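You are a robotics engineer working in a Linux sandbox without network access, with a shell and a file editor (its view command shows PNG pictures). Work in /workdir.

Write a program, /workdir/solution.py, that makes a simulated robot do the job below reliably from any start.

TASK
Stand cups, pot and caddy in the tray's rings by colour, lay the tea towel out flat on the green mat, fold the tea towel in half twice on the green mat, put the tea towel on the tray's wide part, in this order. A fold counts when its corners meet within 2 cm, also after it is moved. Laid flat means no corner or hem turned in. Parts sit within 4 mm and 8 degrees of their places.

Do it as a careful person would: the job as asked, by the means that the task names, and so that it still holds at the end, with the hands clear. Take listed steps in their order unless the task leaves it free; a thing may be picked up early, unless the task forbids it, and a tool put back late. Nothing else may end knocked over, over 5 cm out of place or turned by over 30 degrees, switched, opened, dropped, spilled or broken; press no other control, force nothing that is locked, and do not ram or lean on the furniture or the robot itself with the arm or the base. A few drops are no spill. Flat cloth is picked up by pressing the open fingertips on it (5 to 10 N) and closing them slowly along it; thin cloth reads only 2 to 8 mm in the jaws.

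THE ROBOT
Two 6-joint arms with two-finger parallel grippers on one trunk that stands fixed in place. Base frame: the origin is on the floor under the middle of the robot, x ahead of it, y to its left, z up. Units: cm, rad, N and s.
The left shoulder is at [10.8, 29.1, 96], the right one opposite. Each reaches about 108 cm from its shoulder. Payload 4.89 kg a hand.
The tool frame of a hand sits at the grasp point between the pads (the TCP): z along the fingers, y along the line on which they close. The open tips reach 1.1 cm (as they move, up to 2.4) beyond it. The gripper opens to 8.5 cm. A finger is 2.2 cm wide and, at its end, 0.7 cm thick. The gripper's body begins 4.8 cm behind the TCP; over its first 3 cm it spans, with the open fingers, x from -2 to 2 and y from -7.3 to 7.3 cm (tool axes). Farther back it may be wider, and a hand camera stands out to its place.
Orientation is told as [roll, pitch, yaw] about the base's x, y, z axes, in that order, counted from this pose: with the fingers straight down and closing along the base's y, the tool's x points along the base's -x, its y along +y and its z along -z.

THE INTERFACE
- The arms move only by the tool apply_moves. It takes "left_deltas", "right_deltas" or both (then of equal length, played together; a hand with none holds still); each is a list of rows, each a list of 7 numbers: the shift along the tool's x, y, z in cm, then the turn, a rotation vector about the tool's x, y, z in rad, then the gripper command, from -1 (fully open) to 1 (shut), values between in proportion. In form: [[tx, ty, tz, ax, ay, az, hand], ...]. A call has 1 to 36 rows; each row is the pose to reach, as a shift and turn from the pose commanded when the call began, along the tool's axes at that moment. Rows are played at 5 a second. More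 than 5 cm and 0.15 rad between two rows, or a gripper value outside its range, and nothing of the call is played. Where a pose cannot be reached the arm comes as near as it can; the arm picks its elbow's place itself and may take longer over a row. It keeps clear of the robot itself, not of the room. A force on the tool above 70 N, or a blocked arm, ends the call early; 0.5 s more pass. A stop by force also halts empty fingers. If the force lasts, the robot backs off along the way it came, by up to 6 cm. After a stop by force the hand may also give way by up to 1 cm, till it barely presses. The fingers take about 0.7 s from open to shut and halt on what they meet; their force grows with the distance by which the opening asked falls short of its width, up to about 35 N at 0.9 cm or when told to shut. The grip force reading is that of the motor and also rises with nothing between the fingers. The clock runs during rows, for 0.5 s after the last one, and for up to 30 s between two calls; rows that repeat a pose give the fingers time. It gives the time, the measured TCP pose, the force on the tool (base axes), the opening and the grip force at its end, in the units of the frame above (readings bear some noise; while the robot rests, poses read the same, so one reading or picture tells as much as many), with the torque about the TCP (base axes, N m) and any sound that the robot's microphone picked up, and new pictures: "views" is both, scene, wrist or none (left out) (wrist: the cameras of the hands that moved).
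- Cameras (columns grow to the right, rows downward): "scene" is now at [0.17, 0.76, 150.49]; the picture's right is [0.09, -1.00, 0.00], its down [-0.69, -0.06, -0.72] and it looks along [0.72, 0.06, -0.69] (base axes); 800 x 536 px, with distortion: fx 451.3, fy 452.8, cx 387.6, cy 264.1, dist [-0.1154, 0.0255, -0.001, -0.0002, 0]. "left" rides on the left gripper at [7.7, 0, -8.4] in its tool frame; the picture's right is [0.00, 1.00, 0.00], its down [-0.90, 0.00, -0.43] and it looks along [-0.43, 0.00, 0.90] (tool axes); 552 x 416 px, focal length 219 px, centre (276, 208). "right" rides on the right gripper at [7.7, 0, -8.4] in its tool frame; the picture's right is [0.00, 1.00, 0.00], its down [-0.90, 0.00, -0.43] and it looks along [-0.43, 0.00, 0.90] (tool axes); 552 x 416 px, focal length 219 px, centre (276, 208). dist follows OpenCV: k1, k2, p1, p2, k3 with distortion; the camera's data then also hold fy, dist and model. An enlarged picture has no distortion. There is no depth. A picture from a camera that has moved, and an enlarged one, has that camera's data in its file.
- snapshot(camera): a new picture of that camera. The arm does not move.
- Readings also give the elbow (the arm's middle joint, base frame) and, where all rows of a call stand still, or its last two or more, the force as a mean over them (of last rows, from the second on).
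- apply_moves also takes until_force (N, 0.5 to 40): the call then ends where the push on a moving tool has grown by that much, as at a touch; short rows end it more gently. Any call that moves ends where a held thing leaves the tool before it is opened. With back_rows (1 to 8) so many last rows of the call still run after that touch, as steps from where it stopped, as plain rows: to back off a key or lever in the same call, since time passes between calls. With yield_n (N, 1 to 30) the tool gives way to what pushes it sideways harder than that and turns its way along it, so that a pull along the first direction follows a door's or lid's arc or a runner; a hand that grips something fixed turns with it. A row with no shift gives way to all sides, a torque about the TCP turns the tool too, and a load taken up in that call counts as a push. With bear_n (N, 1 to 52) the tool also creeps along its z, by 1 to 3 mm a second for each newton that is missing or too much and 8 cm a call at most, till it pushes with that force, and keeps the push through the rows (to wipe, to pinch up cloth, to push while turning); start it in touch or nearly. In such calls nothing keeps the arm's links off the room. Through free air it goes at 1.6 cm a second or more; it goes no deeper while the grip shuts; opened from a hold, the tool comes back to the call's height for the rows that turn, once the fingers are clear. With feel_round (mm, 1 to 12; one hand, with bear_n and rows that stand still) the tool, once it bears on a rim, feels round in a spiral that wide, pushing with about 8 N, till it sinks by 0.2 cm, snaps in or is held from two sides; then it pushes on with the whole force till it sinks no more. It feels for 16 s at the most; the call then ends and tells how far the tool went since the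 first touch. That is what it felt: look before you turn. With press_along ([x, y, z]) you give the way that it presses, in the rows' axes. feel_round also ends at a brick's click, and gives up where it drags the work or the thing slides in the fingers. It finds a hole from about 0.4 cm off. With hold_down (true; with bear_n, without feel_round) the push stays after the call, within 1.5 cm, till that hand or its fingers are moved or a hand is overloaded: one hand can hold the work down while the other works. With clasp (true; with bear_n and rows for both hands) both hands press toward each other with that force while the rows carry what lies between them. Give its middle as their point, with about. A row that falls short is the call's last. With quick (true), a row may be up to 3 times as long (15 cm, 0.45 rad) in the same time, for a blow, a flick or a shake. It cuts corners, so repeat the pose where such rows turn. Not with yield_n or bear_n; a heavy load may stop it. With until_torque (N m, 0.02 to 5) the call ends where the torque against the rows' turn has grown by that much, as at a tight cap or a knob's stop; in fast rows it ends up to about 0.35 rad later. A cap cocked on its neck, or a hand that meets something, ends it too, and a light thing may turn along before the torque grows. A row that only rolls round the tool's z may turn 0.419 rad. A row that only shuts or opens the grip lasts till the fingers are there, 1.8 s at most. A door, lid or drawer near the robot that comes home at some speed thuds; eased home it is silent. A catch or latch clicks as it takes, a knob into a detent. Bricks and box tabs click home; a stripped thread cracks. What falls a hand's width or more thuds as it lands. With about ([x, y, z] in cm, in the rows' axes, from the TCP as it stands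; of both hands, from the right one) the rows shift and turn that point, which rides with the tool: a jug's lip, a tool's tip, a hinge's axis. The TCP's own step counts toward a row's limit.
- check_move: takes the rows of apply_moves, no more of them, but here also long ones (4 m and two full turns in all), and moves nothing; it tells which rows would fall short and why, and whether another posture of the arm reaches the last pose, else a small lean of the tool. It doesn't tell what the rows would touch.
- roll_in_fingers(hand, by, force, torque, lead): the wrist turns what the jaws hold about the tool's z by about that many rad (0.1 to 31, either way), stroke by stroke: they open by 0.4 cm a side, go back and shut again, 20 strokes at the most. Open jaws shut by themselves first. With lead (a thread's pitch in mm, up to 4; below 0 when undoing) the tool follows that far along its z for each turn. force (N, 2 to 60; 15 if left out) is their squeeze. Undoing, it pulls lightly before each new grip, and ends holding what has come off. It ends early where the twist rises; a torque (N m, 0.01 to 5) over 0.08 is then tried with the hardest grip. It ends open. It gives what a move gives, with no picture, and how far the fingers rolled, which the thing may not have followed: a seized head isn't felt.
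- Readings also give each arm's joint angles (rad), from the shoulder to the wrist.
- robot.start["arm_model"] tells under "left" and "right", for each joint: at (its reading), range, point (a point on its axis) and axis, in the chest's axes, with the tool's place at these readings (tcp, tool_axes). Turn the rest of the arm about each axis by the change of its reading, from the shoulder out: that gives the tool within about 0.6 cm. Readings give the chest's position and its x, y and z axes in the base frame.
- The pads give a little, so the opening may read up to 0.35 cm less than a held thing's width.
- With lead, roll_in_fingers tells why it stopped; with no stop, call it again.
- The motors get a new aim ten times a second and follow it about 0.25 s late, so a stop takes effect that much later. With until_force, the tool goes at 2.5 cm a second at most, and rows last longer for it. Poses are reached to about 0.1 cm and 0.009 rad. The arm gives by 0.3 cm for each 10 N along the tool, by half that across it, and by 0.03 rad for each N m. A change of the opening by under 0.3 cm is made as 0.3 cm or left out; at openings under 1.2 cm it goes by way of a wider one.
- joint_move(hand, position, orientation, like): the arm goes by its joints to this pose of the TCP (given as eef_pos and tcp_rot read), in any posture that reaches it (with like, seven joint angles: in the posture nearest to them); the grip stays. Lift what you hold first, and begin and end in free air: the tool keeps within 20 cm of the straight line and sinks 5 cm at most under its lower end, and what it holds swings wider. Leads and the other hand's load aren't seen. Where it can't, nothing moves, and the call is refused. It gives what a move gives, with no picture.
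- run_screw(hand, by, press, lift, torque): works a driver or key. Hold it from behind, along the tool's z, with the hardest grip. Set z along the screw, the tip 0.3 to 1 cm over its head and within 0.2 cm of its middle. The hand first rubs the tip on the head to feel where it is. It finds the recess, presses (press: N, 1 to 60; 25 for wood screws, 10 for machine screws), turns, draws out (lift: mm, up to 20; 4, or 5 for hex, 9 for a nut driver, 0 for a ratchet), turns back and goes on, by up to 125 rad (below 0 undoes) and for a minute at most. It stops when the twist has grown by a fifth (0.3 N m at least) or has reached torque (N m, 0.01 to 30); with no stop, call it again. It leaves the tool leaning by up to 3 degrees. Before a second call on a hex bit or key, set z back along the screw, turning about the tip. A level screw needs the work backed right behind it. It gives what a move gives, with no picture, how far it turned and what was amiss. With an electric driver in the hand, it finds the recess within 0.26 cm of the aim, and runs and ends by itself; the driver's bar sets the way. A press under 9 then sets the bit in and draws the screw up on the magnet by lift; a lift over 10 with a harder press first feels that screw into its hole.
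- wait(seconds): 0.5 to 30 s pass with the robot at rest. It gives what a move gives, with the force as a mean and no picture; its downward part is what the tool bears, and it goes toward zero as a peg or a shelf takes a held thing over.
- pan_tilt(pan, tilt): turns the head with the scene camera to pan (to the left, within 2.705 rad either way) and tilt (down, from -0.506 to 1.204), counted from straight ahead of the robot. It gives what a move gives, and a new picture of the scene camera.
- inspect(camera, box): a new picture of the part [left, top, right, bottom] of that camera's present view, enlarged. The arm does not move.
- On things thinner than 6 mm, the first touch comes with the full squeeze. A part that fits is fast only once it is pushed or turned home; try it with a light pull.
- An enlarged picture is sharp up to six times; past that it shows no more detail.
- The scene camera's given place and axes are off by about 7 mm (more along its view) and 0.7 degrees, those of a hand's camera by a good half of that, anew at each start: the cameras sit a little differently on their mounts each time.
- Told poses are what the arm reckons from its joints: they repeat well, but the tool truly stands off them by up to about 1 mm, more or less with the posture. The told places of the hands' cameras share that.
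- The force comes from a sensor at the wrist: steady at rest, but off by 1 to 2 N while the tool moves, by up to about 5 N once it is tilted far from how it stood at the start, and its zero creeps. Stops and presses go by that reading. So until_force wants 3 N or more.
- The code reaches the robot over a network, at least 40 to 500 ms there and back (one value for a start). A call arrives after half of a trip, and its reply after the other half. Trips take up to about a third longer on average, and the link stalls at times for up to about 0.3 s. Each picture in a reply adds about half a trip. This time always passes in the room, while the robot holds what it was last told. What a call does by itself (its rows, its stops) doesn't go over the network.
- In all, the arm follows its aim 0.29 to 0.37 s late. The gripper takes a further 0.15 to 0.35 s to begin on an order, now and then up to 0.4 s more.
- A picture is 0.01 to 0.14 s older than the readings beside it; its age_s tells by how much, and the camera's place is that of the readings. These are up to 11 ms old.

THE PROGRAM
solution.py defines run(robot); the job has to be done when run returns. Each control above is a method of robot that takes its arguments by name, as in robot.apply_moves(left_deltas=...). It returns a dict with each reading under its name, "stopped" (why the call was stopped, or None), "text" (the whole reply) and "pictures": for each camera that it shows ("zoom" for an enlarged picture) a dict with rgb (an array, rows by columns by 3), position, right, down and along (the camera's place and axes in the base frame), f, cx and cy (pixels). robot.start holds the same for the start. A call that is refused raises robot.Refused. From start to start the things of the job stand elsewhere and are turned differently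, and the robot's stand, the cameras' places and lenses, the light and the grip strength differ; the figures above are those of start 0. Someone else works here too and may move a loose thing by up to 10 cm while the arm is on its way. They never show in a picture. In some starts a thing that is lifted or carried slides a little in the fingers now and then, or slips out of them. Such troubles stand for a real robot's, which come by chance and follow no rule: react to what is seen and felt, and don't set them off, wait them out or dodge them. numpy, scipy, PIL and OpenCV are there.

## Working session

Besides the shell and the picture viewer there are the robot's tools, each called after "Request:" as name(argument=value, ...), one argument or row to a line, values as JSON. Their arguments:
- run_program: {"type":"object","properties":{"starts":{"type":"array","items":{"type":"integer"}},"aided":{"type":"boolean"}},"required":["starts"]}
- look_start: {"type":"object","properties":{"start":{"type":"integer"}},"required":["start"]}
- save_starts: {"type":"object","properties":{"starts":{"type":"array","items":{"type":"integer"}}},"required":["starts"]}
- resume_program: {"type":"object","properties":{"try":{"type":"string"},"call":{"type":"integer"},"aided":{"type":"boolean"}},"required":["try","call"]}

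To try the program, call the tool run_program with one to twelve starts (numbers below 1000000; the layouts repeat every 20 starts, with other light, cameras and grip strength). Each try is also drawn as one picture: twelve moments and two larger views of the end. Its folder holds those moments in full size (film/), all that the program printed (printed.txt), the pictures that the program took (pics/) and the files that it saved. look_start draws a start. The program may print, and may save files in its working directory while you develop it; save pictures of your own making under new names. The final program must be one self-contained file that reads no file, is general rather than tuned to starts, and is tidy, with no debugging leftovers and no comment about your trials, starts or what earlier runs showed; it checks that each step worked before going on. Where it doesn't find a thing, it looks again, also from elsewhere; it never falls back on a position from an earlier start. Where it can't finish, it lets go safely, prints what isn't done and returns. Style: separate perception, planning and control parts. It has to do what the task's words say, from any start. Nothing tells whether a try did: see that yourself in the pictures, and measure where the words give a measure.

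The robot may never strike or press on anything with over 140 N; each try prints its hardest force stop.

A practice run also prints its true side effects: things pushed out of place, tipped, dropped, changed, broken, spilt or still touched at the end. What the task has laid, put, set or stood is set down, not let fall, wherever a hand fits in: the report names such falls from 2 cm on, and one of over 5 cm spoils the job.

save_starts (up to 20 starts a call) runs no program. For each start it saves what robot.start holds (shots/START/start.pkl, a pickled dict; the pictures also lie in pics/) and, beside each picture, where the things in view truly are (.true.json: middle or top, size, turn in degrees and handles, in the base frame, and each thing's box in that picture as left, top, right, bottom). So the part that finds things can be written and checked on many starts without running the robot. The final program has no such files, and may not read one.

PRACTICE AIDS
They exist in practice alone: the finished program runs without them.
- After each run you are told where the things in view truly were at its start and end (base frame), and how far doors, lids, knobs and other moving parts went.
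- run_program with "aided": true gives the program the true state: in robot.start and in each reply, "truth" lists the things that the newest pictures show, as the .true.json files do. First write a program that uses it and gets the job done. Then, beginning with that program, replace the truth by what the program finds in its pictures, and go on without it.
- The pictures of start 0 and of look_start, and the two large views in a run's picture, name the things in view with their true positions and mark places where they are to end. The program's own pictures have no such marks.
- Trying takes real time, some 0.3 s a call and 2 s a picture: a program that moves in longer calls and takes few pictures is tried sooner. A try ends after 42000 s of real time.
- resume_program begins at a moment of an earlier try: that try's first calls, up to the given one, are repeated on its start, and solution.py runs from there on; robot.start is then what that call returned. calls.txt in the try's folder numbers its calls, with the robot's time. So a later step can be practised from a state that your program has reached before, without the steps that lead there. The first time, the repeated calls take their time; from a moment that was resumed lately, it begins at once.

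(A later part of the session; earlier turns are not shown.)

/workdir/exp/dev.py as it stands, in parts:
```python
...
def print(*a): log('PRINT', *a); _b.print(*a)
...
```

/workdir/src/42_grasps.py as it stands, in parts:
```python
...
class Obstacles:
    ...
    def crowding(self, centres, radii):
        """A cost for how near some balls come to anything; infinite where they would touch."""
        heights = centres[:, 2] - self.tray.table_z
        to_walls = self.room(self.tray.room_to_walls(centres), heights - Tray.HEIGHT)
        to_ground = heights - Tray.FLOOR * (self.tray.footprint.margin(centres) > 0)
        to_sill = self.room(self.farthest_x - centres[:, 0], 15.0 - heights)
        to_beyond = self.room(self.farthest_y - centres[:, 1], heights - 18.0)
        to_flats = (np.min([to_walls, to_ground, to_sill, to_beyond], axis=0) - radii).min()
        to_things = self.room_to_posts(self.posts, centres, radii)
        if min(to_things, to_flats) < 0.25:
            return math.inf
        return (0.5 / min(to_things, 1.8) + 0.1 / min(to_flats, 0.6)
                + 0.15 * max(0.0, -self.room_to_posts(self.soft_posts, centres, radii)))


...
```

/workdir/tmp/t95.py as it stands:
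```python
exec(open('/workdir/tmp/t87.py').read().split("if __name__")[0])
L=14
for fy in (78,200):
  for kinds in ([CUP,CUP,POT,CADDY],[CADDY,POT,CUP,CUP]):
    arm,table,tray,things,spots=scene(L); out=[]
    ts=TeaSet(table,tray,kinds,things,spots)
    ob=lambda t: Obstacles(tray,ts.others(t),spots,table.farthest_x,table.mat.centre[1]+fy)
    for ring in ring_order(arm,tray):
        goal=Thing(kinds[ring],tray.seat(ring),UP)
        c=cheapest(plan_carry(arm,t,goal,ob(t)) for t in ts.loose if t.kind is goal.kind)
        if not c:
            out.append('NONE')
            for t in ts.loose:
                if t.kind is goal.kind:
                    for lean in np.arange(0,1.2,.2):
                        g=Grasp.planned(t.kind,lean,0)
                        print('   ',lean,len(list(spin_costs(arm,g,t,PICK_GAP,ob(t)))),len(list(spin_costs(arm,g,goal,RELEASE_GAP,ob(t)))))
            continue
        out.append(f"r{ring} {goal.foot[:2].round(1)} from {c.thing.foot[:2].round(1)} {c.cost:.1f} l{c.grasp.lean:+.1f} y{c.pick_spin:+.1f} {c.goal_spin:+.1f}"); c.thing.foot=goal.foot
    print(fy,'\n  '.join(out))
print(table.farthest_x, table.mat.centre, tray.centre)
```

```bash
cd /workdir; cat src/26_things.py
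```

```text
# ======================================================================================
# Perception: cups, pot, caddy and tray
# ======================================================================================

@dataclass(frozen=True)
class Kind:
    """A round thing: its body's profile, the circles seen on its top and the bands round its
    flank, all as (height, radius)."""
    name: str
    count: int
    has_colour: object
    height: float
    profile: tuple
    tops: tuple
    bands: tuple = ()

    @property
    def radius(self):
        return max(radius for _, radius in self.profile)


CUP = Kind("cup", 2, is_green, 5.2, ((0, 2.05), (0.6, 2.22), (2, 2.65), (3.5, 2.76), (5.13, 2.8)),
           ((5.13, 2.8), (5.13, 2.48)))
POT = Kind("pot", 1, is_white, 5.7,
           ((0, 2.33), (0.8, 2.55), (1.7, 2.68), (2.6, 2.72), (4.24, 2.62), (4.7, 1.6), (4.95, 0.5)),
           ((4.24, 2.62), (5.45, 0.61)), ((3.93, 2.58),))
CADDY = Kind("caddy", 1, is_red, 5.7, ((0, 2.33), (4.9, 2.45), (5.68, 2.45)),
             ((5.68, 2.45),), ((4.25, 2.45),))
KINDS = (CUP, POT, CADDY)


@dataclass(eq=False)
class Thing:
    """Its axis points from foot to top; the score (up to 1) tells how well it fits the pictures."""
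    kind: Kind
    foot: np.ndarray
    axis: np.ndarray
    score: float = 0.0

    @classmethod
    def around(cls, kind, middle, axis):
        return cls(kind, middle - kind.height / 2 * axis, axis)

    @property
    def middle(self):
        return self.foot + self.kind.height / 2 * self.axis

    @property
    def body(self):
        """A cloud of points on its flank."""
        return circles(self.foot, self.axis, self.kind.profile, 48)[0]

    @property
    def top_z(self):
        return max(self.body[:, 2].max(), self.foot[2] + self.kind.height * self.axis[2])

    @property
    def tilt(self):
        return math.acos(np.clip(self.axis[2], -1.0, 1.0))

    def overlaps(self, others):
        return any(distance(self.middle[:2], other.middle[:2]) < 4.2 for other in others)

    def lifted_to(self, z):
        """The thing with its lowest point at height z."""
        return self.moved((z - self.body[:, 2].min()) * UP)

    def moved(self, shift, rotation_vector=np.zeros(3)):
        """The thing after a shift and a turn about its middle."""
        return Thing.around(self.kind, self.middle + shift, turn(rotation_vector) @ self.axis)

    def outline(self, view):
        """Points and tangents of the edges that a camera sees on it."""
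        kind, camera_height = self.kind, (view.position - self.foot) @ self.axis
        parts = [silhouette(view, self.body, 40)]
        ends = kind.tops if camera_height > kind.height else kind.profile[:1] if camera_height < 0 else ()
        parts += [circles(self.foot, self.axis, [end], round(8 * end[1]) + 4) for end in ends]
        points, tangents = circles(self.foot, self.axis, kind.bands, 32)
        facing = np.cross(tangents, self.axis) @ unit(view.position - self.middle) > 0.6
        return joined(parts + [(points[facing], tangents[facing])])


@dataclass
class Tray:
    """The tray; `yaw` points from its rings to its wide part."""
    centre: np.ndarray
    yaw: float
    table_z: float

    HALF, WALL, HEIGHT, FLOOR = 14.2, 0.6, 1.95, 0.6
    RING_ROW, RING_PITCH, RING_HEIGHT, RING_RADII = 10.16, 6.8, 1.32, (2.51, 2.96)
    DIVIDER = (6.17, 6.67)

    @property
    def floor_z(self):
        return self.table_z + self.FLOOR

    @property
    def footprint(self):
        return Rectangle(self.centre, heading(self.yaw), 2 * self.HALF, 2 * self.HALF)

    @property
    def wide_part(self):
        inner, divider = self.HALF - self.WALL, self.DIVIDER[0]
        return Rectangle(self.centre + (inner - divider) / 2 * heading(self.yaw),
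                         left_of(heading(self.yaw)), 2 * inner, inner + divider)

    def seat(self, ring):
        """The middle of a ring's floor."""
        ahead = heading(self.yaw)
        return at_height(self.centre - self.RING_ROW * ahead
                         + (ring - 1.5) * self.RING_PITCH * left_of(ahead), self.floor_z)

    def room_to_walls(self, points):
        """How far points are from the walls and the row of rings, seen from above."""
        return np.maximum(-self.footprint.margin(points), self.wide_part.margin(points))

    def ground_at(self, xy):
        return self.floor_z if self.footprint.margin(xy) > 0 else self.table_z

    def outline(self, fine=True):
        """The top edges of rings and walls, or only their middle lines."""
        def edges_of(pair):
            return pair if fine else [np.mean(pair)]

        ahead = at_height(heading(self.yaw), 0.0)
        aside = np.cross(UP, ahead)
        top = at_height(self.centre, self.table_z + self.HEIGHT)
        rounds = [(self.RING_HEIGHT - self.FLOOR, radius) for radius in edges_of(self.RING_RADII)]
        parts = [circles(self.seat(ring), UP, rounds, 24) for ring in range(4)]
        walls = [(sign * offset * out, run) for out, run in ((ahead, aside), (aside, ahead))
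                 for sign in (-1, 1) for offset in edges_of((self.HALF - self.WALL, self.HALF))]
        walls += [(-offset * ahead, aside) for offset in edges_of(self.DIVIDER)]
        stations = np.linspace(-12, 12, 14)[:, None]
        parts += [(top + middle + stations * run, np.tile(run, (14, 1))) for middle, run in walls]
        return joined(parts)


def hidden_by(view, points, things):
    """Which points lie behind any of the things, as a camera sees them."""
    hidden = np.zeros(len(points), bool)
    for thing in things:
        for centre in thing.foot + np.arange(0.0, thing.kind.height + 0.6)[:, None] * thing.axis:
            share = (centre[2] - points[:, 2]) / (view.position[2] - points[:, 2])
            crossing = points + share[:, None] * (view.position - points)
            near = np.linalg.norm(crossing - centre, axis=1) < thing.kind.radius + 0.3
            hidden |= near & (share > 0)
    return hidden


def refine_tray(views, tray, things=(), reach=0.8):
    """The tray's exact pose near a guess, and how well it fits (0 to 1)."""
    def posed(pose):
        return Tray(pose[:2], pose[2] / 10, tray.table_z)

    def outline_in(view, pose):
        points, tangents = posed(pose).outline()
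        shown = ~hidden_by(view, points, things) & view.project(points)[1]
        return points[shown], tangents[shown]

    def moved(points, pose, change):
        pivot = at_height(pose[:2], 0.0)
        return (points - pivot) @ turn(change[2] / 10 * UP).T + pivot + at_height(change, 0.0)

    def best_near(edge_maps, pose, span, step):
        shifts, options = square_of_shifts(span, step), []
        for twist in np.arange(-span, span + step / 2, step):
            scores = best_agreement(edge_maps, lambda view: outline_in(view, pose + twist * UP),
                                    shifts)
            options.append((scores.max(), pose + shifts[np.argmax(scores)] + twist * UP))
        return max(options, key=lambda option: option[0])

    edge_maps = [Edges(view, at_height(tray.centre, tray.table_z), 0.05) for view in views]
    pose = best_near(edge_maps, np.r_[tray.centre, 10 * tray.yaw], reach, 0.1)[1]
    pose = fit_outline(edge_maps, outline_in, moved, pose, (0.18, 0.12))
    return posed(pose), best_near(edge_maps, pose, 0.0, 1.0)[0]


def find_tray(views, low, high, z):
    """The tray within a region, or None."""
    tops = [TopView(view, low, high, z + 1.2, 0.5) for view in views]
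    wood = np.mean([np.float32(is_wood(top.rgb) & top.seen) for top in tops], axis=0)
    inside, around = disc(27), disc(42) - np.pad(disc(36), 6)
    density = (cv2.filter2D(wood, -1, inside / inside.sum(), borderType=cv2.BORDER_CONSTANT)
               - cv2.filter2D(wood, -1, around / around.sum(), borderType=cv2.BORDER_CONSTANT) / 2)
    centre = tops[0].place(np.unravel_index(np.argmax(density), density.shape))
    edge_maps = [Edges(view, at_height(centre, z), 0.4) for view in views]
    shifts, options = square_of_shifts(6.0, 0.5), []
    for yaw in np.radians(np.arange(0, 360, 3)):
        outline = Tray(centre, yaw, z).outline(fine=False)
        scores = best_agreement(edge_maps, lambda view: outline, shifts)
        options.append((scores.max(), Tray(centre + shifts[np.argmax(scores), :2], yaw, z)))
    tray, fit = refine_tray(views, max(options, key=lambda option: option[0])[1])
    return tray if fit > 0.35 else None


def ring_kinds(views, tray):
    """The kind of thing whose colour each ring's floor has; None if they don't make the set."""
    votes = np.zeros((4, len(KINDS)))
    for view, ring in itertools.product(views, range(4)):
        colours, seen = view.sample(view.rgb, tray.seat(ring) + square_of_shifts(1.0, 0.5))
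        votes[ring] += [(kind.has_colour(colours) & seen).sum() for kind in KINDS]
    kinds = [KINDS[index] for index in np.argmax(votes, axis=1)]
    return kinds if all(kinds.count(kind) == kind.count for kind in KINDS) else None


def colour_share(views, thing, shifts=np.zeros((1, 3))):
    """How much of a thing's flank has its kind's colour in the views, for each shift of it."""
    matching, shown = np.zeros(len(shifts)), np.zeros(len(shifts))
    for view in views:
        aside = unit(np.cross(thing.axis, view.position - thing.middle))
        spots = np.array([thing.foot + 1.6 * np.cross(aside, thing.axis) + step * aside + z * thing.axis
                          for step in (-1.2, 0.0, 1.2) for z in (2.0, 3.3)])
        colours, seen = view.sample(view.rgb, spots[:, None] + shifts)
        matching += (thing.kind.has_colour(colours) & seen).sum(axis=0)
        shown += seen.sum(axis=0)
    return matching / np.maximum(shown, 6)


def colour_fill(views, thing):
    """How much of the inside of a thing's outline has its kind's colour in the views."""
    matching, shown = 0, 0
    for view in views:
        rim = silhouette(view, thing.body, 24)[0]
        colours, seen = view.sample(view.rgb, np.vstack([thing.middle, 0.85 * rim + 0.15 * thing.middle]))
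        matching, shown = matching + (thing.kind.has_colour(colours) & seen).sum(), shown + seen.sum()
    return matching / max(shown, 24)


def best_shifted(edge_maps, thing, shifts):
    """The thing at that of the shifts at which it fits best."""
    scores = best_agreement(edge_maps, thing.outline, shifts)
    return replace(thing.moved(shifts[np.argmax(scores)]), score=float(scores.max()))


def by_score(things):
    return sorted(things, key=lambda thing: -thing.score)


def fit_thing(edge_maps, thing, freedoms, reaches):
    """Fits a thing to the edges by motions that combine the freedoms (rows of shift and turn)."""
    def posed(amounts):
        return thing.moved(*np.split(amounts @ freedoms, 2))

    def moved(points, amounts, change):
        middle, (shift, rotation) = posed(amounts).middle, np.split(change @ freedoms, 2)
        return middle + shift + (points - middle) @ turn(rotation).T

    amounts = fit_outline(edge_maps, lambda view, amounts: posed(amounts).outline(view), moved,
                          np.zeros(len(freedoms)), reaches)
    return best_shifted(edge_maps, posed(amounts), np.zeros((1, 3)))


def refine_place(views, thing, reach):
    """A thing's exact place near a guess that has its height and its axis right."""
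    edge_maps = [Edges(view, thing.foot, 0.06) for view in views]
    return fit_thing(edge_maps, best_shifted(edge_maps, thing, square_of_shifts(reach, 0.1)),
                     np.eye(6)[:2], (0.2, 0.12))


def refine_pose(edge_maps, thing):
    """A thing's exact place and axis near a guess."""
    return fit_thing(edge_maps, thing, np.diag([1, 1, 1, 0.3, 0.3, 0.3]), (0.3, 0.2, 0.12))


def find_pose(views, rough, tray):
    """The exact pose, whichever way up, of a thing whose middle is roughly known.

    Its score is lowered if its colour doesn't fill its outline or if it can't be resting there.
    """
    def judged(thing):
        clearance = thing.body[:, 2].min() - tray.ground_at(thing.middle)
        belief = min(colour_fill(views, thing) / 0.75, 1.0) * (-0.8 < clearance < 3.5)
        return replace(thing, score=thing.score * belief)

    coarse, fine = ([Edges(view, rough.middle, grain) for view in views] for grain in (0.18, 0.06))
    shifts = square_of_shifts(1.2, 0.4, (-0.8, -0.4, 0.0, 0.4, 0.8))
    guesses = by_score(best_shifted(coarse, Thing.around(rough.kind, rough.middle, axis), shifts)
                       for axis in directions(200))[:5]
    guesses += [best_shifted(coarse, Thing.around(rough.kind, guess.middle, -guess.axis), shifts)
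                for guess in guesses[:2]]
    return judged(settled(views, by_score(judged(refine_pose(fine, guess)) for guess in guesses)[0], tray))


def refine_held(view, meant, closing):
    """The exact pose of a thing in the jaws. It may have slid down, and swung about their line;
    the farther, the plainer that has to show."""
    def best_of(edge_maps, guesses, ways, *steps):
        shifts = np.array(list(itertools.product(*steps))) @ ways
        return by_score(best_shifted(edge_maps, guess, shifts) for guess in guesses)

    def belief(thing):
        return (thing.score - 0.07 * distance(thing.middle, meant.middle)
                - 0.25 * distance(thing.axis, meant.axis) - 0.08 * (thing in swung))

    coarse, fine = ([Edges(view, meant.foot, grain)] for grain in (0.12, 0.06))
    ways = np.array([closing, UP, np.cross(closing, UP)])
    freedoms = np.block([[ways, np.zeros((3, 3))], [np.zeros(3), 0.3 * closing]])
    slid = [best_of(fine, [meant], ways[:2], np.arange(-0.4, 0.41, 0.1), np.arange(low, 0.61, 0.1))[0]
            for low in (-0.4, -2.6)]
    swung = best_of(coarse, [meant.moved(0.0, swing * closing) for swing in np.arange(-1.0, 1.01, 0.1)],
                    ways[1:], np.arange(-3.6, 0.61, 0.2), np.arange(-2.0, 2.01, 0.2))
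    swung = [fit_thing(fine, guess, freedoms, (0.2, 0.12)) for guess in swung[:3] + slid[:1]]
    return max([fit_thing(fine, guess, freedoms[:2], (0.2, 0.12)) for guess in slid] + swung, key=belief)


def search_poses(views, models, shifts, region, tray):
    """Rough poses in a region at which any of the models fits, the likeliest first.

    The models rest at the origin; they are tried at the shifts round the points of a grid.
    """
    (low, high), block, found = region, np.ptp(shifts[:, 0]), []
    edge_maps = [Edges(view, at_height((low + high) / 2, tray.table_z), 0.22) for view in views]
    for xy in itertools.product(*(np.arange(a + block / 2, b, block) for a, b in zip(low, high))):
        for model in models:
            thing = model.moved(at_height(xy, tray.ground_at(xy)))
            likely = shifts[colour_share(views, thing, shifts) > 0.45]
            if len(likely):
                found.append(best_shifted(edge_maps, thing, likely))
    return apart(found)[:models[0].kind.count + 4]


def apart(things):
    """The things by falling score, without those that overlap a better one."""
    kept = []
    for thing in by_score(things):
        if not thing.overlaps(kept):
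            kept.append(thing)
    return kept


def settled(views, thing, tray):
    """The thing exactly upright on the ground, unless the views plainly show that it leans."""
    foot = at_height(thing.middle, tray.ground_at(thing.middle))
    upright = refine_place(views, Thing(thing.kind, foot, UP), 0.8)
    leans = thing.tilt > 0.13 and thing.score > upright.score + 0.05 + 0.06 * min(thing.tilt, 1.2)
    return thing if leans else upright


def fit_leaning(views, upright):
    """The best fit for a thing that seems upright if it were leaning, as it does on a rim."""
    edge_maps = [Edges(view, upright.middle, 0.06) for view in views]
    leans = [tilt * at_height(heading(step * math.pi / 5), 0.0) for tilt in (0.2, 0.33) for step in range(10)]
    guesses = by_score(best_shifted(edge_maps, upright.moved(0.0, lean), square_of_shifts(0.8, 0.1, (0.2, 0.4, 0.6)))
                       for lean in leans)
    return by_score(refine_pose(edge_maps, guess) for guess in guesses[:2])[0]


def find_standing(views, region, tray):
    """The cups, pot and caddy that are plainly seen standing in a region."""
    roughs = [rough for kind in KINDS for rough in search_poses(
        views, [Thing(kind, np.zeros(3), UP)], square_of_shifts(2.4, 0.3), region, tray)]
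    found = apart(refine_place(views, rough, 0.8) for rough in roughs)
    found = [settled(views, fit_leaning(views, thing), tray) for thing in found if thing.score > 0.45]
    found = [thing for thing in by_score(found) if thing.score > 0.52 and thing.tilt < 0.3]
    return [thing for kind in KINDS
            for thing in [other for other in found if other.kind is kind][:kind.count]]


def find_likely(views, kind, region, tray, known):
    """Poses, whichever way up, in which a missing thing may be; the likeliest first."""
    models = [Thing.around(kind, kind.radius * UP, axis) for axis in (UP, *directions(36)[2:18])]
    roughs = search_poses(views, models, square_of_shifts(3.2, 0.4, (0.0, 0.8)), region, tray)
    found = [find_pose(views, rough, tray) for rough in roughs if not rough.overlaps(known)]
    return [thing for thing in apart(found) if thing.score > 0.3 and not thing.overlaps(known)]
```

```bash
cd /workdir; sed -i 's/heights - 18.0)/heights - 13.0)/' src/42_grasps.py; python3 tmp/t95.py | head -12; python3 - <<'EOF'
import json,glob
for L in (14,5,15):
    for f in glob.glob(f'/workdir/shots/{L}/pics/*scene*.true.json'):
        for t in json.load(open(f))['things']:
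            if 'teapot' in t['name'] or 'micro' in t['name']: print(L,{k:v for k,v in t.items() if k!='box'})
EOF
```

```text
78 r3 [108.8  25.2] from [83.4 12.1] 1.5 l+0.7 y-0.5 -0.5
  r2 [107.9  31.9] from [60.7  8.7] 1.7 l+0.7 y-0.6 -0.6
  r1 [107.   38.6] from [70.   8.6] 1.8 l+0.6 y-0.6 -0.6
  r0 [106.1  45.4] from [100.8   8. ] 1.8 l+0.6 y-0.6 -0.6
78 r3 [108.8  25.2] from [100.8   8. ] 1.5 l+0.7 y+0.2 +0.0
  r2 [107.9  31.9] from [70.   8.6] 2.1 l+0.7 y-1.9 -0.6
  r1 [107.   38.6] from [60.7  8.7] 1.8 l+0.6 y-0.6 -0.6
  r0 [106.1  45.4] from [83.4 12.1] 1.7 l+0.6 y-0.6 -0.6
200 r3 [108.8  25.2] from [83.4 12.1] 1.5 l+0.7 y-0.5 -0.5
  r2 [107.9  31.9] from [60.7  8.7] 1.7 l+0.7 y-0.6 -0.6
  r1 [107.   38.6] from [70.   8.6] 1.6 l+0.7 y-0.8 -0.8
  r0 [106.1  45.4] from [100.8   8. ] 1.7 l+0.7 y-0.8 -0.8
5 {'name': 'teapot lid', 'centre': [92.9, 70.3, 86.9], 'size': [8.6, 8.6, 4.0], 'yaw': 110.0, 'tilt': 0, 'foot_top_z': [84.9, 88.9], 'handles': [[92.9, 70.3, 88.5]]}
5 {'name': 'microfibre cloth', 'centre': [65.1, 77.9, 74.3], 'corners': [[81.8, 62.8, 74.4], [79.7, 95.0, 74.3], [47.4, 93.7, 74.3], [49.5, 61.4, 74.3]], 'top_z': 74.5, 'own_corners': [[47.4, 93.7, 74.3], [49.5, 61.4, 74.3], [81.8, 62.8, 74.4], [79.7, 95.0, 74.3]], 'lies_open': 1.0}
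5 {'name': 'teapot', 'centre': [93.0, 70.0, 79.9], 'size': [25.3, 14.0, 11.9], 'yaw': 110.0, 'tilt': 0, 'foot_top_z': [74.0, 85.9], 'handles': [[88.9, 81.3, 80.8]]}
15 {'name': 'teapot lid', 'centre': [92.9, 65.3, 86.9], 'size': [8.6, 8.6, 4.0], 'yaw': 110.0, 'tilt': 0, 'foot_top_z': [84.9, 88.9], 'handles': [[92.9, 65.3, 88.5]]}
15 {'name': 'teapot', 'centre': [93.0, 65.0, 79.9], 'size': [25.3, 14.0, 11.9], 'yaw': 110.0, 'tilt': 0, 'foot_top_z': [74.0, 85.9], 'handles': [[88.9, 76.3, 80.8]]}
15 {'name': 'microfibre cloth', 'centre': [65.1, 72.9, 74.3], 'corners': [[81.8, 57.8, 74.4], [79.7, 90.0, 74.3], [47.4, 88.7, 74.3], [49.5, 56.4, 74.3]], 'top_z': 74.5, 'own_corners': [[47.4, 88.7, 74.3], [49.5, 56.4, 74.3], [81.8, 57.8, 74.4], [79.7, 90.0, 74.3]], 'lies_open': 1.0}
```

```bash
cd /workdir; cat src/30_towel.py; cat exp/dev.py; cat tmp/sum.py; cat tmp/t85.py
```

```text
# ======================================================================================
# Perception: the towel
# ======================================================================================

TOWEL_LENGTH, TOWEL_WIDTH = 43.3, 29.4
TOWEL_AREA = TOWEL_LENGTH * TOWEL_WIDTH
STRIPE_PITCH, STRIPE_WIDTH = 4.92, 1.03


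def thin_blue(rgb, seen, cell):
    """Which cells of a top view are blue and too narrow for anything but a stripe."""
    blue = is_blue(rgb) & seen
    return blue & ~opened(blue, 2.0 / cell)


def stripe_spots(view, low, high, z, spacing=2.0):
    """Places at height z in a region where the towel's blue stripes are seen."""
    top = TopView(view, low, high, z, 0.25)
    stripes = thin_blue(top.rgb, top.seen, top.cell)
    spots = top.grid[stripes & heaviest_patch(closed(stripes, 12), stripes)]
    return spacing * np.unique(np.rint(spots / spacing), axis=0)


def stripes_end(spots, outward):
    """Where the stripes of a heap end on one side, and the way that they run there."""
    near_end = spots[spots @ outward > (spots @ outward).max() - 5.0]
    gaps = (near_end[:, None] - near_end).reshape(-1, 2)
    gaps = gaps[np.linalg.norm(gaps, axis=1) < 3.0]
    way = np.linalg.eigh(gaps.T @ gaps + 0.1 * len(gaps) * np.outer(outward, outward))[1][:, 1]
    way = way * np.sign(way @ outward)
    last = near_end[near_end @ way > (near_end @ way).max() - 3.0] @ left_of(way)
    return (near_end @ way).max() * way + (last.min() + last.max()) / 2 * left_of(way), way


@dataclass(eq=False)
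class Tip:
    """A point of the towel's outline that juts out, with the directions of its two edges.

    likeness (0 to 1) tells how much it looks like one of the towel's own corners; then
    `along` follows the long hem.
    """
    place: np.ndarray
    along: np.ndarray
    across: np.ndarray
    likeness: float


@dataclass
class Corner:
    """Where a corner of the spread towel belongs, and how far inward of that the cloth begins."""
    place: np.ndarray
    inward: np.ndarray
    lack: float

    @property
    def is_turned_in(self):
        return self.lack > 0.85


class TowelView:
    """The towel's outline and stripes, as one view shows them on a plain, level ground."""

    CELL = 0.15

    def __init__(self, view, ground, z, has_ground_colour):
        corners = ground.corners(2.0)
        self.top = top = TopView(view, corners.min(axis=0), corners.max(axis=0), z + 0.15, self.CELL)
        rgb = cv2.GaussianBlur(top.rgb, (0, 0), 0.8)
        within = (ground.margin(top.grid) > 0.35) & top.seen
        self.stripes = thin_blue(rgb, within, self.CELL)
        self.bare = has_ground_colour(rgb) & within
        if self.bare.any():
            tints = np.stack(chroma(rgb), axis=-1)
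            usual = np.median(tints[self.bare], axis=0)
            self.bare &= tints @ usual > usual @ usual / 2
        cloth = heaviest_patch(opened(within & ~self.bare, 2), self.stripes)
        self.outline = self.trace_outline(cloth) if (cloth & self.stripes).any() else np.zeros((0, 2))
        cloth = np.zeros(cloth.shape, np.uint8)
        if len(self.outline):
            self.outline = self.sharpened(self.outline, view, z + 0.15)
            cv2.fillPoly(cloth, [np.int32(np.rint((self.outline - top.low) / self.CELL))[:, ::-1]], 1)
        self.area = cloth.sum() * self.CELL ** 2
        self.is_open = self.area > 0.75 * TOWEL_AREA
        self.depth = (ndimage.distance_transform_edt(cloth)
                      - ndimage.distance_transform_edt(1 - cloth)) * self.CELL

    def trace_outline(self, cloth, step=0.2):
        """Evenly spaced points round the cloth, counterclockwise."""
        contours = cv2.findContours(np.uint8(cloth), cv2.RETR_EXTERNAL, cv2.CHAIN_APPROX_NONE)[0]
        points = self.top.place(max(contours, key=len)[::-1, 0, ::-1])
        points = ndimage.gaussian_filter1d(points, 1.0, axis=0, mode="wrap")
        if cv2.contourArea(np.float32(points), oriented=True) < 0:
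            points = points[::-1]
        travelled = np.r_[0, np.cumsum(np.linalg.norm(np.diff(points, axis=0), axis=1))]
        stations = np.arange(0, travelled[-1], step)
        return np.stack([np.interp(stations, travelled, axis) for axis in points.T], axis=1)

    @staticmethod
    def sharpened(outline, view, z):
        """The outline, moved sideways to where the picture changes most steeply."""
        tangents = ndimage.gaussian_filter1d(outline, 2.0, axis=0, order=1, mode="wrap")
        normals = tangents[:, ::-1] * (1, -1) / (np.linalg.norm(tangents, axis=1)[:, None] + 1e-9)
        offsets = np.arange(-0.9, 0.61, 0.05)
        colours = view.sample(view.rgb, at_height(
            outline[:, None] + offsets[:, None] * normals[:, None], z))[0]
        steepness = np.linalg.norm(ndimage.gaussian_filter1d(colours, 1.5, axis=1, order=1), axis=2)
        shifts = offsets[np.argmax(steepness * (np.abs(offsets + 0.1) < 0.45), axis=1)]
        return outline + ndimage.median_filter(shifts, 7, mode="wrap")[:, None] * normals

    def quadrangle(self):
        return Quadrangle.fitting(self.outline)

    def corners(self):
        """The quadrangle's corners, each with how much of it is missing from the outline."""
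        corners = []
        for place, following in self.quadrangle.sides:
            ways = np.array([rotated(unit(following - place), angle)
                             for angle in np.linspace(0.35, 1.22, 30)])
            lacks = ((self.outline - place) @ ways.T).min(axis=0)
            corners.append(Corner(place, ways[np.argmax(lacks)], lacks.max()))
        return corners

    def is_spread(self, leeway):
        """Whether the towel shows its full size, with at most small corners turned in."""
        if self.area < 0.95 * TOWEL_AREA:
            return False
        outline = self.quadrangle
        lack = max(TOWEL_WIDTH - outline.depths.min(), TOWEL_LENGTH - outline.breadths.min(),
                   outline.misfit(self.outline))
        return lack < leeway and max(corner.lack for corner in self.corners) < 3.6

    def is_folded_to(self, length, width, leeway):
        """Whether the outline is that of layers which lie on each other and have this size."""
        if self.area < 0.85 * length * width:
            return False
        outline = self.quadrangle
        shorter, longer = sorted((outline.depths, outline.breadths), key=sum)
        return max(*(longer - length), *(shorter - width), outline.misfit(self.outline)) < leeway

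    def stripe_normals(self):
        """The direction across each stripe as a complex number of twice its angle; else zero."""
        dx, dy = np.gradient(ndimage.gaussian_filter(np.float32(self.stripes), 2.0))
        doubled = ndimage.gaussian_filter((dx + 1j * dy) ** 2, 4.0)
        return self.stripes * doubled / (np.abs(doubled) + 1e-9)

    def striped_share(self, start, end):
        """The share of a line beside which stripes run along it, as they do by an open long hem."""
        across = left_of(unit(end - start))
        normals = self.top.lookup(self.stripe_normals, np.linspace(start, end, 24)[2:-2, None]
                                  + np.arange(-5.5, 5.6, 0.3)[:, None] * across)
        return ((normals / complex(*across) ** 2).real > 0.8).any(axis=1).mean()

    def tips(self):
        """The outline's jutting points."""
        ahead, behind = (np.roll(self.outline, shift, axis=0) - self.outline for shift in (-10, 10))
        angles = (np.arctan2(*behind.T[::-1]) - np.arctan2(*ahead.T[::-1])) % (2 * math.pi)
        sharpest = (angles == ndimage.minimum_filter1d(angles, 15, mode="wrap")) & (angles < 2.35)
        return [self.tip_at(index) for index in np.flatnonzero(sharpest)]

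    def tip_at(self, index):
        """The tip at a point of the outline, read as the kind of corner that it resembles most."""
        sides = [self.outline.take(index + way * np.arange(3, 19), axis=0, mode="wrap")
                 for way in (1, -1)]
        lines = [(side.mean(axis=0), unit(side[8:].mean(axis=0) - side[:8].mean(axis=0)))
                 for side in sides]
        (a, first), (b, second) = lines
        crossing = a + first * np.linalg.lstsq(np.c_[first, -second], b - a, rcond=None)[0][0]
        place = crossing if distance(crossing, self.outline[index]) < 0.8 else self.outline[index]
        bend = max(np.abs((side - middle) @ left_of(way)).max()
                   for side, (middle, way) in zip(sides, lines))
        squareness = math.exp(-(first @ second / 0.45) ** 2 - (bend / 0.5) ** 2)
        squareness *= self.top.lookup(self.bare, place - 0.7 * unit(first + second))
        return max((Tip(place, along, across, squareness * self.match(place, along, across, blue_hem))
                    for along, across in ((first, second), (second, first))
                    for blue_hem in (True, False)), key=lambda tip: tip.likeness)

    def match(self, corner, along, across, blue_hem):
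        """How well (0 to 1) the stripes next to a point are those at a corner of the towel."""
        def blue_at(depths):
            runs = np.linspace(0.6, 3.6, 11)[:, None, None]
            return self.top.lookup(self.stripes, corner + runs * along + depths[:, None] * across)

        white_width = TOWEL_WIDTH % STRIPE_PITCH - STRIPE_WIDTH
        stripe = (0.0 if blue_hem else white_width) + STRIPE_WIDTH * np.array([0.15, 0.5, 0.85])
        gap = (STRIPE_WIDTH if blue_hem else 0.0) + np.linspace(0.5, white_width - 0.7, 6)
        return float(blue_at(stripe).any(axis=1).mean() * (1 - blue_at(gap).mean()) ** 4)

# ---------------- development wrapper (not part of the final program) ----------------
import time as _time, pickle as _pickle, traceback as _tb, builtins as _b, os as _os
np.set_printoptions(precision=2, suppress=True, linewidth=200)
_LOG = open('log.txt', 'a'); _b.print('WALL', _time.strftime('%H:%M:%S'), file=_LOG); _T0 = _time.time(); TRUTH = {}; CAP = [7000]
START = int(_os.getcwd().split('start')[-1].split('_')[0]) if 'start' in _os.getcwd() else -1
def log(*a): _b.print(*a, file=_LOG, flush=True)
def print(*a): log('PRINT', *a); _b.print(*a)
class _Spy:
    def __init__(s, robot):
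        s.r = robot; s.start = robot.start; s.Refused = robot.Refused; s.n = 0; s.pics = 0; s.note(robot.start)
    def note(s, reply):
        t = reply.get('truth')
        if t:
            TRUTH['all'] = t
            for x in t: TRUTH[x['name']] = x
    def __getattr__(s, name):
        def call(**kw):
            if _time.time() - _T0 > CAP[0]: raise RuntimeError('dev time cap')
            s.n += 1; r = getattr(s.r, name)(**kw); s.note(r)
            if name in ('snapshot', 'inspect'):
                s.pics += 1; t = TRUTH.get('tea towel', {})
                log(f"{s.n:3d} pic {kw['camera']}", 'towel', t.get('own_corners'), t.get('lies_open'), t.get('top_z'))
            else:
                hs = [h for h in HANDS if h + '_deltas' in kw]
                n = len(kw[hs[0] + '_deltas']) if hs else 0
                log(f"{s.n:3d} real {_time.time()-_T0:4.0f} t {r['time']:5.1f} n{n}", *[f"{h[0]} {r[h+'_eef_pos']} {np.array(r[h+'_tcp_rot'])} F{r[h+'_ft_force']} w{r[h+'_width']} g{r[h+'_gripper_force']}" for h in hs],
                    (r['stopped'] or '')[:70], *[x[:150] for x in r['text'].split('\n') if 'reach' in x or 'short' in x or 'sound' in x])
            return r
        return call
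def _traced(name, show):
    f = globals().get(name)
    if f is None: return
    def g(*a, **k):
        r = f(*a, **k)
        try: log('   >', name, show(r, *a))
        except Exception as e: log('   >', name, 'show failed', e)
        return r
    globals()[name] = g
_NM = {'cup': 'small tea cup', 'pot': 'sugar pot', 'caddy': 'tea caddy'}
def _err(t):
    c = [x for x in TRUTH.get('all', []) if x['name'] == _NM[t.kind.name]]
    if not c: return ''
    x = min(c, key=lambda x: distance(x['centre'][:2], t.middle[:2]))
    return f"err {t.middle - x['centre']} tilt {x['tilt']}"
def _d(t): return f"{t.kind.name} {np.round(t.middle, 2)} tilt {math.degrees(t.tilt):.0f} az {math.degrees(angle_of(t.axis)):.0f} sc {t.score:.2f} {_err(t)}"
def _terr(t):
    x = TRUTH.get('tea tray')
    return x and f"err {t.centre - x['centre'][:2]} {math.degrees(wrap(t.yaw - math.radians(x['yaw']))):.1f}"
_depth = [0]
_traced('touch_table', lambda r, *a: r)
_traced('calibrate_mount', lambda r, *a: (r[0], r[1].centre, round(r[2], 2)))
_traced('survey_tea_set', lambda r, *a: ' | '.join(map(_d, r.things)))
_traced('refine_tray', lambda r, *a: (r[0].centre, round(r[1], 2), _terr(r[0])))
_traced('plan_carry', lambda r, *a: (a[1].kind.name, a[1].middle, a[2].middle, round(a[2].tilt, 1), r and np.array([r.cost, r.grasp.lean, r.pick_spin, r.goal_spin])))
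_traced('refine_held', lambda r, *a: (_d(r), 'shift', r.middle - a[1].middle))
_traced('find_likely', lambda r, *a: ' | '.join(map(_d, r)))
_traced('find_pose', lambda r, *a: (len(a[0]), _d(r)))
_rt = refine_place
def refine_place(views, *a, **k):
    r = _rt(views, *a, **k)
    if len(views) == 1: log('   > refine_place', _d(r), 'shift', r.middle - a[0].middle)
    return r
_P = lambda ps: ps and {h: p and (p.spot, 'yaw', round(p.pose.yaw, 2), 'lean', p.pose.lean, 'op', p.opening) for h, p in ps.items()}
_traced('plan_spread', lambda r, *a: (_P(r[0]), r[1]))
_traced('plan_lift', lambda r, *a: r and _P({r[0]: r[1]}))
_traced('plan_fetch', lambda r, *a: _P({a[1]: r}))
_traced('plan_crease', lambda r, *a: _P(r))
_traced('plan_slide', lambda r, *a: {h: [p.position[:2] for p in v] for h, v in r.items()})
_traced('pull_taut', lambda r, *a: r)
_traced('sight_far_corner', lambda r, *a: f"('{a[2]}' {a[3]} {r} {tc().tolist() if TRUTH else ''}")
_traced('take_hem', lambda r, *a: (r, [a[0].opening(h) for h in a[1]]))
_traced('table_edge_x', lambda r, *a: r)
_traced('lay_flat', lambda r, *a: 'FLAT ' + _tz())
_traced('fold_first', lambda r, *a: 'HALF ' + _tz())
_traced('fold_second', lambda r, *a: 'PACKET ' + _tz())
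_traced('look_at_wide_part', lambda r, *a: 'TRAY ' + _tz())
_traced('plan_squaring', lambda r, *a: {h: [p.position[:2] for p in v] for h, v in r.items()})
_N = [0]
def _tz(): t = TRUTH.get('tea towel'); return str((t['own_corners'], t['lies_open'], t['top_z'])) if t else ''
def tc(): return np.array(TRUTH['tea towel']['own_corners'])[:, :2]
def _spread():
    if 'tea towel' not in TRUTH: return ''
    c = tc()
    return f"SPREAD {np.round([distance(c[i], c[j]) for i, j in ((0, 1), (2, 3), (0, 3), (1, 2), (0, 2), (1, 3))], 1)}"
def draw_towel(tw, k=1):
    im = np.clip(tw.top.rgb * tw.top.seen[..., None], 0, 255).astype(np.uint8).copy(); tips = tw.tips() if len(tw.outline) else []
    P = lambda p: tuple(int(round(v)) for v in ((p - tw.top.low) / tw.CELL)[::-1])
    for t in tips:
        c = (255, 0, 0) if t.likeness > .6 else (255, 160, 0)
        cv2.line(im, P(t.place), P(t.place + 3 * t.along), c, 1)
    if 'tea towel' in TRUTH:
        for c in tc(): cv2.circle(im, P(c), 2, (255, 0, 255), 1)
    im = np.ascontiguousarray(im[::-1, ::-1]); H, W = im.shape[:2]
    for t in tips:
        x, y = P(t.place - 2 * unit(t.along + t.across)); cv2.putText(im, f"{t.likeness:.2f}".replace('0.', '.'), (W - x - 14, H - y + 4), 0, 0.4, (255, 255, 255))
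    _N[0] += 1; cv2.putText(im, f"{START}/{_N[0]}", (4, 14), 0, 0.5, (255, 255, 0)); cv2.imwrite(f'top{_N[0]:02d}.png', im[:, :, ::-1])
    r = tw.quadrangle if len(tw.outline) and tw.area > 200 else None
    return f"top{_N[0]} area {tw.area:.0f} " + (f"{r.point(0, 0)} d{r.depths} b{r.breadths} skew {r.skew:.1f} dir {math.degrees(angle_of(r.point(0, 1) - r.point(0, -1))):.0f} mf {r.misfit(tw.outline):.1f} lack {np.round([c.lack for c in tw.corners], 1)} " if r else '') + _spread()
_traced('look_at_mat', lambda r, *a: draw_towel(r))
_traced('look_at_wide_part', lambda r, *a: draw_towel(r))
def _staged(name):
    f = globals().get(name)
    if f is None: return
    def g(*a, **k):
        log('STAGE', name, 'after call', a[0].robot.n)
        if name == 'fold_onto_tray': _keep(a[0], a[1], tea_set=_pack(a[2]))
        return f(*a, **k)
    globals()[name] = g
for _n in 'fold_onto_tray fetch_towel spread_out slide_into_place open_further fold_first fold_second put_on_tray grip_closed_end hang_over_edge smooth_corners bring_far_corners_near make_neat free_hands make_way seat_tea_set withdraw'.split(): _staged(_n)
def _pack(ts): return dict(tray=ts.tray.__dict__, kinds=[k.name for k in ts.kinds], things=[(t.kind.name, t.foot) for t in ts.things], spots=ts.towel_spots, z=ts.table.z, mat=ts.table.mat.__dict__)
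def _unpack(d):
    K = {k.name: k for k in KINDS}
    return TeaSet(Table(d['z'], Rectangle(**d['mat'])), Tray(**d['tray']), [K[n] for n in d['kinds']], [Thing(K[n], f, UP) for n, f in d['things']], d['spots'])
def _keep(rig, table, **more):
    _pickle.dump(dict(start={k: v for k, v in rig.robot.start.items() if k in ('arm_model', 'chest position', 'pictures')}, mounts=rig.mounts, whites=rig.whites, z=table.z, mat=table.mat.__dict__, **more), open('state.pkl', 'wb'))
def _restore(robot, folder):
    st = _pickle.load(open(f'/workdir/runs/{folder}/state.pkl', 'rb'))
    robot.start = dict(robot.start, **st['start']); rig = Rig(robot); rig.mounts, rig.whites = st['mounts'], st['whites']
    rig.asked = {h: (0.0 if rig.opening(h) < 1.5 else rig.opening(h)) for h in HANDS}
    return rig, Table(st['z'], Rectangle(**st['mat']), st['mat']['centre'][0] - 29.0), st
#EXTRA#
_run = run
def run(robot):
    try: _run(_Spy(robot))
    except BaseException:
        log(_tb.format_exc()); _b.print('DEV-EXC', _tb.format_exc().splitlines()[-1]); raise SystemExit(1)
    log('END real', round(_time.time() - _T0))
import sys,re,glob,ast,numpy as np
def sp(c):
    c=np.array(c); return max(np.linalg.norm(a-b) for a in c for b in c), max(np.linalg.norm(a[:2]-b[:2]) for a in c for b in c)
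for d in sorted(glob.glob(f'/workdir/runs/{sys.argv[1]}*')):
    print('==',d.split('/')[-1]); real=0
    for l in open(d+'/log.txt'):
        m=re.match(r'\s*(\d+) real +(\d+)',l)
        if m: real=int(m[2]); n=int(m[1])
        m=re.search(r'(FLAT|HALF|PACKET|TRAY|SNAP jaws) (\(\[\[.*?\]\], [\d.]+, [\d.]+\))',l)
        if m:
            c,lo,tz=ast.literal_eval(m[2]); e=''
            if m[1] in('PACKET','TRAY'): e='3D %.1f 2D %.1f'%sp(c)
            print(f'  {n:3d} {real:4d} {m[1]:9s}',c,lo,tz,e)
        if '> take_hem' in l or l.startswith('PRINT Beg') or l.startswith('END'): print('      ',l.strip()[:110])
        if '> look_at_wide_part top' in l: print('      ',l.strip()[20:130])
# standing search + doubtful path on saved first and second surveys
ns=open('/workdir/tmp/t70.py').read().split("if __name__")[0]; exec(ns)
def desc(t): return f"{t.kind.name} {np.round(t.middle,1)} {math.degrees(t.tilt):.0f} {t.score:.2f}"
C=pickle.load(open('/workdir/tmp/calibs.pkl','rb'))
for c in C[int(sys.argv[1])::2]:
    table=Table(c['z'],Rectangle(**c['mat'])); rest=c['rest']; tray=Tray(**c['tray'])
    zs=[i for i,f in enumerate(rest) if i+2<len(rest) and 'zoom' in f and 'left' in rest[i+1] and 'left' in rest[i+2]][:2]
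    for i in zs:
        views=[mk(f,c['W'],c['M']) for f in rest[i:i+3]]
        tr,fit=refine_tray(views,tray); tray=tr if fit>0.45 else find_tray(views,*table.tray_side,table.z)
        ths=find_standing(views,table.tray_side,tray)
        for t in ths:
            if t.tilt>0: print(c['fo'][-2:],'LEANS',desc(t))
        for k in KINDS:
            if sum(t.kind is k for t in ths)<k.count:
                print(c['fo'][-2:],os.path.basename(rest[i]),len(ths),' | '.join(desc(t) for t in find_likely(views,k,table.tray_side,tray,ths)),flush=True)
```

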